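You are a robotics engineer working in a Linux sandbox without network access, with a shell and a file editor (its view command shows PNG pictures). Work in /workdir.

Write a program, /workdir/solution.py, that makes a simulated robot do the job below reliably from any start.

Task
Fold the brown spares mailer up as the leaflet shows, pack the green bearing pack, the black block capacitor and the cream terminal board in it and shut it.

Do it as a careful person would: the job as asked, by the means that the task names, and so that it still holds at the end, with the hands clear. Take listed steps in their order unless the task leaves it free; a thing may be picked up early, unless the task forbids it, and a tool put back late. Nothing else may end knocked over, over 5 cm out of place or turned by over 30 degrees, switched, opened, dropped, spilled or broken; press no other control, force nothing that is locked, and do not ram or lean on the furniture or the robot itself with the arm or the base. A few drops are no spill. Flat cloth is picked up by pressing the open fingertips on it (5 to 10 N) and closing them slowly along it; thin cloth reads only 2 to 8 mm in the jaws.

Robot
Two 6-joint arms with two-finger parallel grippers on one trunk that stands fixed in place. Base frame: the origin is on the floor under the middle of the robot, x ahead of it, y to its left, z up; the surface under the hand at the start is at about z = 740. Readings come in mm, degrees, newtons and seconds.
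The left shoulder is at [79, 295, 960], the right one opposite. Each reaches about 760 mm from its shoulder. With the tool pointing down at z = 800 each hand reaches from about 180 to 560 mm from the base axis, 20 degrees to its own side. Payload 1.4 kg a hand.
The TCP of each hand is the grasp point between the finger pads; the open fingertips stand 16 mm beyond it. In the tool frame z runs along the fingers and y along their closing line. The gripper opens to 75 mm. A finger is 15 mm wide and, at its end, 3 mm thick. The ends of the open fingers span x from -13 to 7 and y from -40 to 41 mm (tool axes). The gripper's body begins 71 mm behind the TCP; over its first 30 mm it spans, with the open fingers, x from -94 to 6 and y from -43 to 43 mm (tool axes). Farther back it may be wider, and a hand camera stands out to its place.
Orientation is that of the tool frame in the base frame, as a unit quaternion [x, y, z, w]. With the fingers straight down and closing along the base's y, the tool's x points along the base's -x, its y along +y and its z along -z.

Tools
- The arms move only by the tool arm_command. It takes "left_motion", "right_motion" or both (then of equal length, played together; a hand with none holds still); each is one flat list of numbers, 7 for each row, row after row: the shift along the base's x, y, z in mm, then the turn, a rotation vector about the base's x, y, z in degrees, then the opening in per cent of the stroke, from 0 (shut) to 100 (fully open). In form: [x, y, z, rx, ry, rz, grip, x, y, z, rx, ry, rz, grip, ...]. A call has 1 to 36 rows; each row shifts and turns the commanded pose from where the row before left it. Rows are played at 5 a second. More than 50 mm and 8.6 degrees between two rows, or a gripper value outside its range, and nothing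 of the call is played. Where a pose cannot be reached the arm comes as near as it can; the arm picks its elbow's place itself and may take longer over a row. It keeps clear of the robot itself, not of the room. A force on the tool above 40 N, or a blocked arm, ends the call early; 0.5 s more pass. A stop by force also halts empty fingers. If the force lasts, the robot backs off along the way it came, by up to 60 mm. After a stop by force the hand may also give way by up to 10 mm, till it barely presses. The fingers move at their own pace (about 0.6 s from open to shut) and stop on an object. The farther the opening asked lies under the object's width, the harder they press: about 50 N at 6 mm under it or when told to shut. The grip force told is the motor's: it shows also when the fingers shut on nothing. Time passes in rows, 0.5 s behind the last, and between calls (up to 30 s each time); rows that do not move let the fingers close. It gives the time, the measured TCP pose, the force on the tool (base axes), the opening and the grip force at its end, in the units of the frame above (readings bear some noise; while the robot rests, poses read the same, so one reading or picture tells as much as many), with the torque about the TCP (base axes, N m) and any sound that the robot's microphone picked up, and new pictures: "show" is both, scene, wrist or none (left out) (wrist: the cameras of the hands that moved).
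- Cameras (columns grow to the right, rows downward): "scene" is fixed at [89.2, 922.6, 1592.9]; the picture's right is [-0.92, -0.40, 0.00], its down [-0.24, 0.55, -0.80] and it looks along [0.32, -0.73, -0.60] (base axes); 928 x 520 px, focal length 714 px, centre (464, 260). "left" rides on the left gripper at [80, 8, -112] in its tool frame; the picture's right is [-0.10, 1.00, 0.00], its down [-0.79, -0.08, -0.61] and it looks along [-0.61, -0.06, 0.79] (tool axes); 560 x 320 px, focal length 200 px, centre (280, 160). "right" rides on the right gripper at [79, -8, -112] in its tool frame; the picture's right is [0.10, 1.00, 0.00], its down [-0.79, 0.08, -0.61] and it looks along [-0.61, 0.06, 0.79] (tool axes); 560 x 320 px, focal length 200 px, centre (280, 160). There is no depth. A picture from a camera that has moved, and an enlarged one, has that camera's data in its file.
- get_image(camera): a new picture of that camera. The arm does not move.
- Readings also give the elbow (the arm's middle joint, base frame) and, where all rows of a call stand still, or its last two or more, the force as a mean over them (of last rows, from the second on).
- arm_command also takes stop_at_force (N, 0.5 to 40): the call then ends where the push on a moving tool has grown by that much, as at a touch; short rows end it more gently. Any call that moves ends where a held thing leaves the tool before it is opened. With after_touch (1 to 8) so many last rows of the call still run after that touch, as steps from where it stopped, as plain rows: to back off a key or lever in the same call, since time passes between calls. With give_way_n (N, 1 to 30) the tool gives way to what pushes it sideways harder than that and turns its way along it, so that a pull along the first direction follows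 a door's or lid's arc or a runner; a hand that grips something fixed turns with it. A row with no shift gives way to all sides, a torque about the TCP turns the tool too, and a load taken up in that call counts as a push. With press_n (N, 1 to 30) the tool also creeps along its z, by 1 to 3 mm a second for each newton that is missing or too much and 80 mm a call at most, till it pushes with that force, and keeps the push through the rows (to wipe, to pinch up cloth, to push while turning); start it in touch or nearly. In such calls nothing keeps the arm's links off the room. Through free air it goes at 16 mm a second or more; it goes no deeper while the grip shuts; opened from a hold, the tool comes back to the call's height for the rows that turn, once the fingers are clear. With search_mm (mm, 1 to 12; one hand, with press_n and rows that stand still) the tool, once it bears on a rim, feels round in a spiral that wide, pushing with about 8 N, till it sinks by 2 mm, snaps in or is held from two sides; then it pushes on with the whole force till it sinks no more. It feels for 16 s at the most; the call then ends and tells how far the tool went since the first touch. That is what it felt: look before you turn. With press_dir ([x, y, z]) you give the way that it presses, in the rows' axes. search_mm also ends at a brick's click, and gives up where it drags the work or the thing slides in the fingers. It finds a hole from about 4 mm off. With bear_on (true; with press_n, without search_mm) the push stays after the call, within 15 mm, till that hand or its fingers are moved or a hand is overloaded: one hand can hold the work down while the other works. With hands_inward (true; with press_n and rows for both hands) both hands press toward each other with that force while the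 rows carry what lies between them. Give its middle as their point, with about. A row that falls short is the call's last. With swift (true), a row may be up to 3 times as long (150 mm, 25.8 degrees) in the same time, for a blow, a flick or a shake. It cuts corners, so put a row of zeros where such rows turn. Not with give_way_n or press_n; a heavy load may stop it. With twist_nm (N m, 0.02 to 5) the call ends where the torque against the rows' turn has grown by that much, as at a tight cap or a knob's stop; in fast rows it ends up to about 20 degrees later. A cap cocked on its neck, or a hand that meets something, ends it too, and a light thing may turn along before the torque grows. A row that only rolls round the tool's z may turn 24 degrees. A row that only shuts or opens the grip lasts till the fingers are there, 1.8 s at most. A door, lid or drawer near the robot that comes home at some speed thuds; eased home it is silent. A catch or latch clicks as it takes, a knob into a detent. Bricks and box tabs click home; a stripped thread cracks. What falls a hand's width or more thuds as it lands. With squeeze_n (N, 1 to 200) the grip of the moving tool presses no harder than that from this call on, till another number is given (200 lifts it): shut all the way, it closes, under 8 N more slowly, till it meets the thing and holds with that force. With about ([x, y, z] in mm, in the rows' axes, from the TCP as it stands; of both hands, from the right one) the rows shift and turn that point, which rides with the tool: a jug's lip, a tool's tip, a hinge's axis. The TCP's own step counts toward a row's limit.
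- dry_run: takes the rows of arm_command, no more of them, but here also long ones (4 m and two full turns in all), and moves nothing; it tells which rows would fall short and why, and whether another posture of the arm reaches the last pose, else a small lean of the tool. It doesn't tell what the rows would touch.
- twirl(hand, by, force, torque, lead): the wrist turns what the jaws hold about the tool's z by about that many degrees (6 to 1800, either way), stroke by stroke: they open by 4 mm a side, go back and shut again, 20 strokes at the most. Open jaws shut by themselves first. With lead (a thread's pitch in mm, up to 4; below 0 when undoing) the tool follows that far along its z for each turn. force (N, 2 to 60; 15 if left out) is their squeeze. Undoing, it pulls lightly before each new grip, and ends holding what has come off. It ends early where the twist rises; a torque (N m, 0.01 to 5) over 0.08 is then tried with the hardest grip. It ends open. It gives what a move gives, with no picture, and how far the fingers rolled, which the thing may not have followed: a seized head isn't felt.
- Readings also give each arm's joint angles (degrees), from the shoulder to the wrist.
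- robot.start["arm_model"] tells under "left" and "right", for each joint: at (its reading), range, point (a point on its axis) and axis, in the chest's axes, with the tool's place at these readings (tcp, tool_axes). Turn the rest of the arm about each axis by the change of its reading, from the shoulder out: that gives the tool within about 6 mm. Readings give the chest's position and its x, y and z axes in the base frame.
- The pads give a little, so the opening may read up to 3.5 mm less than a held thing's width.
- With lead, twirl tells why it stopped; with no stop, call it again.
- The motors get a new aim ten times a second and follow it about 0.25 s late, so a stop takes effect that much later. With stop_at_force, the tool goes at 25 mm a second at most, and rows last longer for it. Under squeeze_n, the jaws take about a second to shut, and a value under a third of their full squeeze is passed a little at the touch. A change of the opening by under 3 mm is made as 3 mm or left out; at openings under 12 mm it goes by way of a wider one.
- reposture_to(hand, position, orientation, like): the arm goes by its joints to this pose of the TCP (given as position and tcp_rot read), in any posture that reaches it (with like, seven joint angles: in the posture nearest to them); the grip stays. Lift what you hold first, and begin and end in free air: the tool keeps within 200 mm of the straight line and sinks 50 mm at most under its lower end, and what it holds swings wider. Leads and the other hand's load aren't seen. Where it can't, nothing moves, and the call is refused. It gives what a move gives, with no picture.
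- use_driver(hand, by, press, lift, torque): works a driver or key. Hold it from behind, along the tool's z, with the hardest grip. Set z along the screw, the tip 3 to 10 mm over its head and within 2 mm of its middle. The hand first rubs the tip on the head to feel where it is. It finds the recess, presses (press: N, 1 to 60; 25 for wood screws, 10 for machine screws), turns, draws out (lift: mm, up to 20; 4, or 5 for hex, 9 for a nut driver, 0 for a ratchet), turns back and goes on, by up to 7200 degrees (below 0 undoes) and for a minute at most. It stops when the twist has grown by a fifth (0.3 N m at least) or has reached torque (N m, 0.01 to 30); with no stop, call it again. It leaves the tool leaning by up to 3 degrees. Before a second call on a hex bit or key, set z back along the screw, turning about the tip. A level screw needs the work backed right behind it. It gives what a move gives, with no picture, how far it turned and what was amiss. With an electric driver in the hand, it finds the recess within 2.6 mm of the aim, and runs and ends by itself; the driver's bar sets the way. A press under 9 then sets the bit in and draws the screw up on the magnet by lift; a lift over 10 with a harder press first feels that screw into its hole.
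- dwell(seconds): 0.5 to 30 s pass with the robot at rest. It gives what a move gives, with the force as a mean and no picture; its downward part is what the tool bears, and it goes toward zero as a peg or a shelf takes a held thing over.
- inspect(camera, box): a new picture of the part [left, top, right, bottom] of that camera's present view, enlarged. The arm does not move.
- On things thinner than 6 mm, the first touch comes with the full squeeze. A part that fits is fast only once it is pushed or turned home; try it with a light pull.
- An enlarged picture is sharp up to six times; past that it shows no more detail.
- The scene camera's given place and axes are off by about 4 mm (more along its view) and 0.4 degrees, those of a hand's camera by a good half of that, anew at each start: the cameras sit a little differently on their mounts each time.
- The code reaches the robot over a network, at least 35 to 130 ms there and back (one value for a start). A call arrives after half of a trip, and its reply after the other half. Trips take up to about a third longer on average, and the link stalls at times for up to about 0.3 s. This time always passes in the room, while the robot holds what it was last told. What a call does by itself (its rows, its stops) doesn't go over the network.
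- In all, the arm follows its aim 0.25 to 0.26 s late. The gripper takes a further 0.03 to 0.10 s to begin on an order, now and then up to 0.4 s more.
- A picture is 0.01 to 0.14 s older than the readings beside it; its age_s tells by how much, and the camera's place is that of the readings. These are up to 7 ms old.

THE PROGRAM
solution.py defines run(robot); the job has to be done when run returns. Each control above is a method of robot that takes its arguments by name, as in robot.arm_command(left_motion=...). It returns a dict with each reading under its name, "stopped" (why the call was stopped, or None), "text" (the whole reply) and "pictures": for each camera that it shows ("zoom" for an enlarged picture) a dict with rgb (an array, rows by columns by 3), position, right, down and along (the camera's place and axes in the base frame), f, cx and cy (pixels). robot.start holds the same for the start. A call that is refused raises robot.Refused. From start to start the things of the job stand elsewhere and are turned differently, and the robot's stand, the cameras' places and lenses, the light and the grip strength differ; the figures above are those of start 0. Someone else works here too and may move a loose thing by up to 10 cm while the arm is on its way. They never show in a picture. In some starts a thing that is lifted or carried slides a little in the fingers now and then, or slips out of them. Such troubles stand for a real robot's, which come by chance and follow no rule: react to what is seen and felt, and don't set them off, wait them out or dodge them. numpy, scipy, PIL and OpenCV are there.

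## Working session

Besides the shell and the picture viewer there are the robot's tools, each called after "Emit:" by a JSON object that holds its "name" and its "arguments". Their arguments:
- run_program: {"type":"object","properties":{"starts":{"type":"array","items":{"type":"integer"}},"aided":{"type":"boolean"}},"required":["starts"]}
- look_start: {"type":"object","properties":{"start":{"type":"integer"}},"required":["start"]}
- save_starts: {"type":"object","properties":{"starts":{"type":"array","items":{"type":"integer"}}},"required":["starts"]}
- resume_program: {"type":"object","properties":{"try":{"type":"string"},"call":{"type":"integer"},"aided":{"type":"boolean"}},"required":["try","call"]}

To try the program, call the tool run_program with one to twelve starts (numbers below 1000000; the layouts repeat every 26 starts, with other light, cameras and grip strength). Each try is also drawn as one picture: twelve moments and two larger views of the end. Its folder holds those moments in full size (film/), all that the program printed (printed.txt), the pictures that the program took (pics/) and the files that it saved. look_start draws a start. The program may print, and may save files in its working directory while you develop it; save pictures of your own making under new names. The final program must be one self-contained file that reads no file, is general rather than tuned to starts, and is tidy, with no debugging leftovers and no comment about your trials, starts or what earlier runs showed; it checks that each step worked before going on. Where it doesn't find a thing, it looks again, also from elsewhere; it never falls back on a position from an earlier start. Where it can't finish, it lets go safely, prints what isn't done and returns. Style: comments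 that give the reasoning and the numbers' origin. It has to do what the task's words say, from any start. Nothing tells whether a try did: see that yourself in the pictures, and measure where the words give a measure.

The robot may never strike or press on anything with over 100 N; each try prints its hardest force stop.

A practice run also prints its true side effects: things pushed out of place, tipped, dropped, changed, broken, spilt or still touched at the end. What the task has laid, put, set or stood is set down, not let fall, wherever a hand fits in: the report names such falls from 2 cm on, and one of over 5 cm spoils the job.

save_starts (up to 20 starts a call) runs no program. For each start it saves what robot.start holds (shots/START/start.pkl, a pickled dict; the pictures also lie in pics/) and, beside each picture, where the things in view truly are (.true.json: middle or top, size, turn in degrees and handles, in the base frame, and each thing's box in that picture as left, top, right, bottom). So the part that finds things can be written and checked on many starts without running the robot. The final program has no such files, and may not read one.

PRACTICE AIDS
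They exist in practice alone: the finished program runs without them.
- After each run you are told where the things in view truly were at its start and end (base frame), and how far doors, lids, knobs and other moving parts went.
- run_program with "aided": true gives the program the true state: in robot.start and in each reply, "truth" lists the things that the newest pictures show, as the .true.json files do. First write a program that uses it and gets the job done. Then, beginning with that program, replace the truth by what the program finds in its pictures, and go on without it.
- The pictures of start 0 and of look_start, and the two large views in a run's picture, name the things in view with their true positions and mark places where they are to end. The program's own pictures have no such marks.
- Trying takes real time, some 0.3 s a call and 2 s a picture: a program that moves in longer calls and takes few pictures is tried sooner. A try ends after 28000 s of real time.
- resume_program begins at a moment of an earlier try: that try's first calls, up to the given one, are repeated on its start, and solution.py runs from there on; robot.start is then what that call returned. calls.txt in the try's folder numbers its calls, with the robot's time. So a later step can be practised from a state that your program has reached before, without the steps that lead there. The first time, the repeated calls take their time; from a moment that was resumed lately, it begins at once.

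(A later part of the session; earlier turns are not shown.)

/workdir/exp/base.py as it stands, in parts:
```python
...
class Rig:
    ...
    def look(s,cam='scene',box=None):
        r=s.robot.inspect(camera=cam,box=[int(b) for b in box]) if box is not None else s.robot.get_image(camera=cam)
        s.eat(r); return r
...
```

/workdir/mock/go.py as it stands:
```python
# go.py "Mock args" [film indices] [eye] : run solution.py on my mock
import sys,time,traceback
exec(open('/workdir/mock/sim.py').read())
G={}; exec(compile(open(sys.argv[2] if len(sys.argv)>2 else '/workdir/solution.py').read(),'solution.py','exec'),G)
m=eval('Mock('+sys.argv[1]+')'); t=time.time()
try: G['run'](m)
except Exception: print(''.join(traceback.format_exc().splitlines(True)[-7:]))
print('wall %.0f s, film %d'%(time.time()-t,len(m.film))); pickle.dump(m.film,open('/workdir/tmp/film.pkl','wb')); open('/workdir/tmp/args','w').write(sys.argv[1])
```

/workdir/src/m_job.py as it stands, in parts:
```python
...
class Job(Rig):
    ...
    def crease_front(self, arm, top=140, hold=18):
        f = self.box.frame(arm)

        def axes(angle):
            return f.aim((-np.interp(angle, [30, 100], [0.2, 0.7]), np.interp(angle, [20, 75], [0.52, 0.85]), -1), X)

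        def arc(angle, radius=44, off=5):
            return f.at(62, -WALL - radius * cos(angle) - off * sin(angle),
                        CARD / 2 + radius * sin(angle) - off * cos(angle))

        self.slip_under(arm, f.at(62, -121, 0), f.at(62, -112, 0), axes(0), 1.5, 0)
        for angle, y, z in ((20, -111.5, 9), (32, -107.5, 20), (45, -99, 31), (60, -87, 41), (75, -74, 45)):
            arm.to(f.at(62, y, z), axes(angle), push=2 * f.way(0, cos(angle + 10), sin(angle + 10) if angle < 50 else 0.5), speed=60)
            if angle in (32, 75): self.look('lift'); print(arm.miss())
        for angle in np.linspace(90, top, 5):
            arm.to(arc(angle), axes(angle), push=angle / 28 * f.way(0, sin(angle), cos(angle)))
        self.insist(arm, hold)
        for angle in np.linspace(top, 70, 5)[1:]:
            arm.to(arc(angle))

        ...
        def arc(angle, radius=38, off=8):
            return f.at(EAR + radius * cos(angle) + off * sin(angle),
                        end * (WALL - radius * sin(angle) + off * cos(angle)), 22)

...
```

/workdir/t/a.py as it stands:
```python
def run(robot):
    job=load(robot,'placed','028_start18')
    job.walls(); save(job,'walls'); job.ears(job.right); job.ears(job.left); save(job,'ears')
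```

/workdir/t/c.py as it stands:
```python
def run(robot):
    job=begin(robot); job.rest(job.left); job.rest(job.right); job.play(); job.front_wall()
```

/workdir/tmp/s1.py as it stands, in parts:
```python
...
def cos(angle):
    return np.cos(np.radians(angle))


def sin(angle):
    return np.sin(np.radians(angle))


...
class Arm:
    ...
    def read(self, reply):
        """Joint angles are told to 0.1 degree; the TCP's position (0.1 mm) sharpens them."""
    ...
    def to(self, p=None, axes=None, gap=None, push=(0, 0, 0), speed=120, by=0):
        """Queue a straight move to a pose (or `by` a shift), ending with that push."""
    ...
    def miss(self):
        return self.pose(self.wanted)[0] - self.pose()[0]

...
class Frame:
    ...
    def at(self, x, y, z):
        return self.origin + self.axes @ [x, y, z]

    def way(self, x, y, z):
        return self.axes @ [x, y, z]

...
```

```bash
cd /workdir; python3 - <<'E'
s=open('src/m_job.py').read()
s=s.replace("""((20, -111.5, 9), (32, -107.5, 20), (45, -99, 31), (60, -87, 41), (75, -74, 45)):
            arm.to(f.at(62, y, z), axes(angle), push=2 * f.way(0, cos(angle + 10), sin(angle + 10) if angle < 50 else 0.5), speed=60)
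            if angle in (32, 75): self.look('lift'); print(arm.miss())
        for angle in np.linspace(90, top, 5):
            arm.to(arc(angle), axes(angle)""","""((20, -111.5, 9), (32, -107.5, 20), (45, -99, 31), (60, -86, 41), (75, -73, 47), (90, -61, 49)):
            push = angle / 26 * f.way(0, sin(angle), cos(angle)) + max(0, 2 - angle / 35) * f.way(0, cos(angle), -sin(angle))
            arm.to(f.at(62, y, z), axes(angle), push=push, speed=60)
            if angle in (32, 90): self.look('lift'); print(arm.miss())
        for angle in np.linspace(102, top, 4):
            arm.to(arc(angle, 46), axes(angle)""")
open('src/m_job.py','w').write(s)
E
./b.sh t/a.py; cat src/[a-z]_*.py src/dev.py t/c.py > tmp/s1.py;  export OMP_NUM_THREADS=1; (timeout 500 python3 mock/go.py "blank=(405,-7,-88),edge=330,K=.9,angles={'front wall':12,'back wall':82,'lid':-10}" tmp/s1.py > tmp/o1.txt &) ; timeout 500 python3 mock/go.py "blank=(400,7,-92),edge=230,angles={'front wall':15,'back wall':82,'lid':-10}" tmp/s1.py; sleep 3; cat tmp/o1.txt
```

```text
felt 0.44036244287493687
hover miss [ 0.1  0.5 -0. ]
[under] c5 t9 box(400,7,-92,tilt0) BW81 FW15 lid-10
      f35 hits: base/Ltip 16, Rtip/table 5
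under miss [0.2 0.4 0.1]
[lift] c6 t10 box(400,7,-92,tilt0) FW31
      f38 hits: base/Ltip 17, front wall/Rtip 2
[-2.6  0.1 -0.7]
[lift] c7 t12 box(400,7,-92,tilt0) FW88
      f47 hits: base/Ltip 27, front wall/Rtip 4
[ 0.6 -0.7 -0.9]
short 1.81184474265589 push [ 3.2 -0.1 -3.8]
[flat] c8 t13 box(400,7,-92,tilt0) FW136 LFE-2 RFE-2
      f52 hits: base/Ltip 16, front wall/Rtip 8
[front done] c10 t37 box(401,7,-92,tilt0) FW73 LFE-0 RFE-0
      f81 hits: base/Ltip 37, front wall/Rtip 8
wall 37 s, film 82
felt -6.37444632787234
hover miss [0.1 0.1 0. ]
[under] c7 t10 box(405,-7,-88,tilt0) BW80 FW11 lid-11
      f38 hits: base/Ltip 17, front wall/Rtip 1
under miss [ 1.5 -1.5  0.4]
[lift] c8 t11 box(405,-7,-88,tilt0) FW29
      f41 hits: base/Ltip 16, front wall/Rtip 3
[-0.3 -1.6 -0.8]
[lift] c9 t13 box(406,-7,-88,tilt0) FW92
      f50 hits: base/Ltip 38, front wall/Rtip 3
[-2.4 -1.7 -1.9]
short 1.033789750679229 push [ 3.2  0.1 -3.8]
[flat] c10 t14 box(406,-7,-88,tilt0) FW137 LFE-4 RFE-4
      f55 hits: base/Ltip 18, front wall/Rtip 6
[front done] c12 t38 box(406,-7,-88,tilt0) FW73 LFE-1 RFE-1
      f83 hits: base/Ltip 26, front wall/Rtip 6
wall 40 s, film 84
```

```bash
cd /workdir && ls && wc -l src/* t/* mock/*.py && cat b.sh
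```

```text
__pycache__
b.sh
exp
m.py
mock
pics
runs
shots
solution.py
src
start0
t
tmp
   58 src/a_base.py
  253 src/b_arm.py
   75 src/c_mailer.py
   59 src/dev.py
  346 src/m_job.py
    3 t/a.py
    2 t/b.py
    2 t/c.py
    8 mock/go.py
  120 mock/sim.py
   10 mock/tr.py
    5 mock/view.py
  941 total
#!/bin/bash
# b.sh main.py : build a development solution.py
cd /workdir; cat src/[a-z]_*.py src/dev.py $1 > solution.py
```

```bash
cd /workdir && cat src/a_base.py src/b_arm.py src/c_mailer.py
```

```text
"""Fold the spares mailer as its leaflet shows, pack the three parts and shut it.

Units are mm, degrees and newtons. The mailer's own frame has its origin on the table under the
middle of the base panel, x to the right, y toward the lid and z up.
"""
import cv2
import numpy as np
from scipy.ndimage import map_coordinates
from scipy.optimize import least_squares
from scipy.spatial.transform import Rotation

X, Y, Z = np.eye(3)
TABLE = 740.0
CARD = 3.0


class Stuck(Exception):
    """A step can't be completed."""


def unit(v):
    return np.asarray(v, float) / np.linalg.norm(v)


def cos(angle):
    return np.cos(np.radians(angle))


def sin(angle):
    return np.sin(np.radians(angle))


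def wrap(angle, period=360):
    return (angle + period / 2) % period - period / 2


def turn(axis, angle):
    """Matrix of a turn about a unit axis."""
    x, y, z = axis
    cross = np.array([[0, -z, y], [z, 0, -x], [-y, x, 0]])
    return np.eye(3) + sin(angle) * cross + (1 - cos(angle)) * cross @ cross


def rotvec(matrix):
    return Rotation.from_matrix(matrix).as_rotvec(degrees=True)


def spin(vector):
    return Rotation.from_rotvec(vector, degrees=True).as_matrix()


def attitude(along, camera):
    """Tool axes with the fingers pointing `along` and the camera's side (the fingers' straight
    edge, tool x) as near to `camera` as that allows."""
    z = unit(along)
    y = unit(np.cross(z, camera))
    return np.column_stack([np.cross(y, z), y, z])


# ------------------------------------------------------------------------------------- the arms

JOINTS = [0, 1, 3, 4, 5, 6]     # the readings list a seventh joint, which is fixed
TIP = np.array([0, 0, 16.0])    # the fingertips' middle, from the TCP
OPEN = 75.0
# Each joint is a spring toward its aim, in N m per radian, and lags by its friction, in degrees
# when it moves down or up its range. Both were identified from aims against readings.
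STIFFNESS = np.array([80, 80, 80, 10, 10, 10.0])
FRICTION = np.array([[-0.3, -1.6, -0.7, -1.0, -0.75, -0.7], [0.3, 1.1, 0.8, 0.7, 0.75, 0.7]])


class OutOfReach(Stuck):
    pass


class Stopped(Stuck):
    pass


def lowest(axes):
    """How far the lowest corner of the shut fingertips lies below their middle."""
    return -min(axes[2] @ [x, y, 0] for x in (-8, 5) for y in (-2.5, 2.5))


class Arm:
    """One arm: its kinematics, its calibration and the rows that it has yet to play.

    All poses are those of the fingertips' middle. The joints are soft, so a pose is turned into
    joint angles, the lag of friction and the give under a wanted push are added to these, and the
    pose that this gives is what the robot is told.
    """

    def __init__(self, start, name):
        self.name = name
        self.side = 1 if name == "right" else -1
        model = start["arm_model"][name]
        chest = np.array([0, 0, round(start["chest position"][2], -1)])
        self.at = np.array(model["at"])[JOINTS]
        self.low, self.high = np.array(model["range"])[JOINTS].T + [[1], [-1]]
        self.points = np.array(model["point"])[JOINTS] + chest
        self.axes = np.array([unit(model["axis"][j]) for j in JOINTS])
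        self.tcp = np.array(model["tcp"]) + chest
        self.tool = Rotation.from_matrix(np.array(model["tool_axes"]).T).as_matrix()
        self.offset = np.zeros(6)       # true joint angles less their readings
        self.shift = np.zeros(3)        # true place of the arm's foot less the model's
        self.friction = FRICTION.copy()
        self.gap = OPEN
        self.read(start)
        self.restart()

    def restart(self):
        """Take the measured posture as the commanded one."""
        self.aim = self.sent = self.wanted = self.q
        self.heading = np.zeros(6)
        self.push = np.zeros(6)
        self.rows = []

    def read(self, reply):
        """Joint angles are told to 0.1 degree; the TCP's position (0.1 mm) sharpens them."""
        q = np.array(reply[self.name + "_joint angles"])[JOINTS]
        p, _, jacobian = self.chain(q)
        system = np.vstack([np.eye(6) / 0.04, np.radians(jacobian[:3]) / 0.1])
        miss = np.r_[np.zeros(6), (reply[self.name + "_position"] - p) / 0.1]
        self.q = q + np.linalg.lstsq(system, miss, rcond=None)[0]
        self.opening = reply[self.name + "_finger_gap"]

    def chain(self, q, point=np.zeros(3)):
        """Position, axes and Jacobian of a point of the tool in the robot's own model."""
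        axes, origin = np.eye(3), np.zeros(3)
        pivots, lines = [], []
        for pivot, axis, angle in zip(self.points, self.axes, q - self.at):
            pivots.append(axes @ pivot + origin)
            lines.append(axes @ axis)
            axes = axes @ turn(axis, angle)
            origin = pivots[-1] - axes @ pivot
        p = axes @ (self.tcp + self.tool @ point) + origin
        lines = np.array(lines)
        return p, axes @ self.tool, np.vstack([np.cross(lines, p - pivots).T, lines.T])

    def pose(self, q=None):
        """Where the fingertips truly are at these readings (the present ones if none)."""
        p, axes, _ = self.chain((self.q if q is None else q) + self.offset, TIP)
        return p + self.shift, axes

    def solve(self, p, axes, q=None):
        """The readings at which the fingertips truly have this pose, or None."""
        if q is None:
            out = p - self.points[0]
            q = np.array([np.degrees(np.arctan2(out[1], out[0])), 30, 90, 45, 90, 0.0])
        weight = np.array([1, 1, 1, 200, 200, 200])
        for _ in range(30):
            here, now, jacobian = self.chain(q + self.offset, TIP)
            miss = weight * np.r_[p - self.shift - here, np.radians(rotvec(axes @ now.T))]
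            if np.linalg.norm(miss) < 0.05:
                return q
            jacobian = jacobian * weight[:, None]
            step = np.degrees(np.linalg.solve(jacobian.T @ jacobian + 4 * np.eye(6),
                                              jacobian.T @ miss))
            q = np.clip(q + step * min(1, 25 / np.abs(step).max()), self.low, self.high)
        return None

    def reaches(self, p, axes, spare=4):
        """Whether the pose leaves every joint some degrees to spare for friction and pushing."""
        q = self.solve(p, axes)
        return q is not None and min((q - self.low).min(), (self.high - q).min()) > spare

    def give(self, q, push):
        """How far the aim must lead the joints for a force and moment (N mm) at the fingertips."""
        jacobian = self.chain(q + self.offset, TIP)[2]
        return np.degrees(jacobian.T @ push / 1000 / STIFFNESS)

    def step(self, q, push):
        """Queue one posture, in as many rows as a row's limits (50 mm, 8.6 degrees) ask for."""
        change = q - self.wanted
        moves = np.abs(change) > np.where(np.sign(change) == self.heading, 0, 0.15)
        self.heading = np.where(moves, np.sign(change), self.heading)
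        self.wanted = np.where(moves, q, self.wanted)
        lag = np.where(self.heading > 0, self.friction[1], self.friction[0]) * (self.heading != 0)
        self.push = push
        self.command(self.wanted + lag + self.give(q, push))

    def command(self, aim):
        aim = np.clip(aim, self.low, self.high)
        (p0, axes0, _), (p1, axes1, _) = self.chain(self.aim), self.chain(aim)
        size = max(np.linalg.norm(p1 - p0) / 47, np.linalg.norm(rotvec(axes1 @ axes0.T)) / 8.3)
        for between in np.linspace(self.aim, aim, int(size) + 2)[1:]:
            self.rows.append((between, self.gap))
        self.aim = aim

    def to(self, p=None, axes=None, gap=None, push=(0, 0, 0), speed=120, by=0):
        """Queue a straight move to a pose (or `by` a shift), ending with that push."""
        p0, axes0 = self.pose(self.wanted)
        p = (p0 if p is None else p) + by
        twist = np.zeros(3) if axes is None else rotvec(axes @ axes0.T)
        push0, push = self.push, np.r_[push, 0, 0, 0][:6]
        self.gap = self.gap if gap is None else gap
        count = 1 + int(max(np.linalg.norm(p - p0) * 5 / speed, np.linalg.norm(twist) / 7,
                            np.linalg.norm((push - push0)[:3]) / 4))
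        for part in np.arange(1, count + 1) / count:
            q = self.solve(p0 + (p - p0) * part, spin(twist * part) @ axes0, self.wanted)
            if q is None:
                raise OutOfReach(f"the {self.name} hand can't reach {np.round(p)}")
            self.step(q, push0 + (push - push0) * part)
        return self

    def swing(self, p, axes, gap=None):
        """Queue a move by the joints, for free air: it never runs into a joint's limit."""
        goal = self.solve(p, axes)
        if goal is None:
            raise OutOfReach(f"the {self.name} hand can't reach {np.round(p)}")
        self.gap = self.gap if gap is None else gap
        p0, axes0 = self.pose(self.wanted)
        count = 1 + int(max(np.linalg.norm(p - p0) / 40, np.linalg.norm(rotvec(axes @ axes0.T)) / 7,
                            np.abs(goal - self.wanted).max() / 9))
        for q in np.linspace(self.wanted, goal, count + 1)[1:]:
            self.step(q, np.zeros(6))
        return self

    def back(self, distance, gap=None):
        """Queue a move back along the fingers."""
        return self.to(by=-distance * self.pose(self.wanted)[1][:, 2], gap=gap)

    def wait(self, rows=1, gap=None):
        self.gap = self.gap if gap is None else gap
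        self.rows += [(self.aim, self.gap)] * rows
        return self

    def miss(self):
        return self.pose(self.wanted)[0] - self.pose()[0]

    def learn_friction(self):
        """At the end of a move in free air a joint's lag is its friction."""
        for joint in np.flatnonzero(self.heading):
            way = self.heading[joint]
            lag = way * np.clip(way * (self.aim[joint] - self.q[joint]), 0.1, 2.8)
            self.friction[int(way > 0), joint] += 0.3 * (lag - self.friction[int(way > 0), joint])

    def correct(self):
        """Queue a nudge against what the fingertips miss. The shoulder and elbow stick most, so
        the lighter joints take the larger share; each one that moves is led by its friction."""
        give = self.give(self.wanted, self.push)
        lag = self.aim - self.q - give
        jacobian = np.radians(self.chain(self.q + self.offset, TIP)[2][:3])
        share = np.array([1, 0.25, 0.5, 1, 1, 0.3])
        shared = jacobian * share
        step = 0.5 * (self.wanted - self.q)
        step += share * np.linalg.solve(shared.T @ shared + 0.05 * np.eye(6),
                                        shared.T @ (self.miss() - jacobian @ step))
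        moves = np.abs(step) * np.linalg.norm(jacobian, axis=0) > 0.35
        lead = np.where(step > 0, self.friction[1], self.friction[0])
        loaded = (np.sign(step) == np.sign(lag)) & (np.abs(lag) > 0.8 * np.abs(lead))
        self.heading = np.where(moves, np.sign(step), self.heading)
        self.command(np.where(moves, self.q + step + np.where(loaded, lag, 0.85 * lead) + give,
                              self.aim))


class Rig:
    """Both arms, and the calls that play their queued rows."""

    def __init__(self, robot):
        self.robot = robot
        self.left, self.right = Arm(robot.start, "left"), Arm(robot.start, "right")
        self.arms = (self.left, self.right)
        self.reply = robot.start

    def other(self, arm):
        return self.left if arm is self.right else self.right

    def take(self, reply):
        self.reply = reply
        for arm in self.arms:
            arm.read(reply)
        return reply

    def meet(self):
        """Let the arm with fewer queued rows wait for the other."""
        count = max(len(arm.rows) for arm in self.arms)
        for arm in self.arms:
            arm.wait(count - len(arm.rows))

    def play(self, **options):
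        """Play the queued rows of both arms together, 36 to a call."""
        busy = [arm for arm in self.arms if arm.rows]
        count = max((len(arm.rows) for arm in busy), default=0)
        queues = [arm.wait(count - len(arm.rows)).rows for arm in busy]
        for arm in busy:
            arm.rows = []
        for first in range(0, count, 36):
            motions = {}
            for arm, queue in zip(busy, queues):
                flat = []
                for aim, gap in queue[first:first + 36]:
                    (p0, axes0, _), (p1, axes1, _) = arm.chain(arm.sent), arm.chain(aim)
                    flat += [*(p1 - p0), *rotvec(axes1 @ axes0.T), gap / OPEN * 100]
                    arm.sent = aim
                motions[arm.name + "_motion"] = [float(v) for v in flat]
            reply = self.take(self.robot.arm_command(**motions, **options))
            if reply["stopped"]:
                for arm in self.arms:
                    arm.restart()
                raise Stopped(reply["stopped"])

    def settle(self, arm, within=1.5, tries=3):
        """Play the rows and bring this hand, which is in free air, to where it is wanted."""
        self.play()
        arm.learn_friction()
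        for _ in range(tries):
            if np.linalg.norm(arm.miss()) < within:
                break
            arm.correct()
            self.play()


# ----------------------------------------------------------------------------------- the mailer

# The die-cut, measured on pictures of the flat blank. Creases, from the middle of the base:
WALL, EAR, OUTER, TOP, INNER, LID, WING, TUCK = 56.5, 85.0, 88.4, 146.3, 153.1, 114.5, 77.0, 224.0
EAR_END, INNER_END = 137.3, 209.0
SIDES = {1: "right ", -1: "left "}


def die_cut():
    """Each panel, parents first: its parent, a point and the direction of its crease (folding up
    is positive) and its outline, anticlockwise on the flat blank."""
    def both(half):
        return half + [(-x, y) for x, y in reversed(half)]

    panels = {
        "base": (None, (0, 0), (1, 0), both([(OUTER, -WALL), (OUTER, WALL)])),
        "front wall": ("base", (0, -WALL), (-1, 0), both([(EAR, -114.3), (EAR, -WALL)])),
        "back wall": ("base", (0, WALL), (1, 0), both([(EAR, WALL), (EAR, LID)])),
        "lid": ("back wall", (0, LID), (1, 0), both([(WING, LID), (WING, TUCK)])),
        "tuck": ("lid", (0, TUCK), (1, 0), both([(72.3, TUCK), (72.3, 254), (70.6, 262.4),
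                                                 (65.9, 269.6), (58.7, 274.3), (50.3, 276)])),
    }
    ear = [(EAR, 60), (133.3, 60), (EAR_END, 64), (EAR_END, 96.4), (112.5, 110.4), (EAR, 112.4)]
    right = {
        "front ear": ("front wall", EAR, [(x, -y) for x, y in reversed(ear)]),
        "back ear": ("back wall", EAR, ear),
        "outer wall": ("base", OUTER, [(OUTER, -57.9), (TOP, -57.9), (TOP, 57.9), (OUTER, 57.9)]),
        "wall top": ("outer wall", TOP, [(TOP, -54), (INNER, -54), (INNER, 54), (TOP, 54)]),
        "inner wall": ("wall top", INNER,
                       [(INNER, -54), (INNER_END, -50.8), (INNER_END, 50.8), (INNER, 54)]),
        "lid wing": ("lid", WING, [(WING, 117.3), (85, 118.8), (93, 122.5), (101, 128.5), (109, 138),
                                   (125.8, 163.5), (125.8, 200.5), (WING, 217.5)]),
    }
    for side, prefix in SIDES.items():
        for name, (parent, crease, outline) in right.items():
            panels[prefix + name] = (prefix + parent if parent in right else parent,
                                     (side * crease, 0), (0, -side),
                                     [(side * x, y) for x, y in outline[::side]])
    return {name: (parent, np.array([*point, 0.0]), np.array([*axis, 0.0]),
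                   np.array([(x, y, 0.0) for x, y in outline]))
            for name, (parent, point, axis, outline) in panels.items()}


PANELS = die_cut()


class Frame:
    """The mailer's frame as one hand sees it: x runs out to that hand's side, so one description
    of a move serves both hands."""

    def __init__(self, centre, yaw, side=1):
        self.origin = np.array([*centre, TABLE])
        self.axes = turn(Z, yaw) * [side, 1, 1]

    def at(self, x, y, z):
        return self.origin + self.axes @ [x, y, z]

    def way(self, x, y, z):
        return self.axes @ [x, y, z]

    def aim(self, along, camera):
        return attitude(self.way(*along), self.way(*camera))


class Mailer:
    """Where the mailer lies and how far each crease is folded."""

    def __init__(self, centre, yaw):
        self.centre, self.yaw = np.array(centre, float), yaw
        self.angles = {name: 0.0 for name in PANELS if name != "base"}

    def frame(self, arm):
        return Frame(self.centre, self.yaw, arm.side)
```

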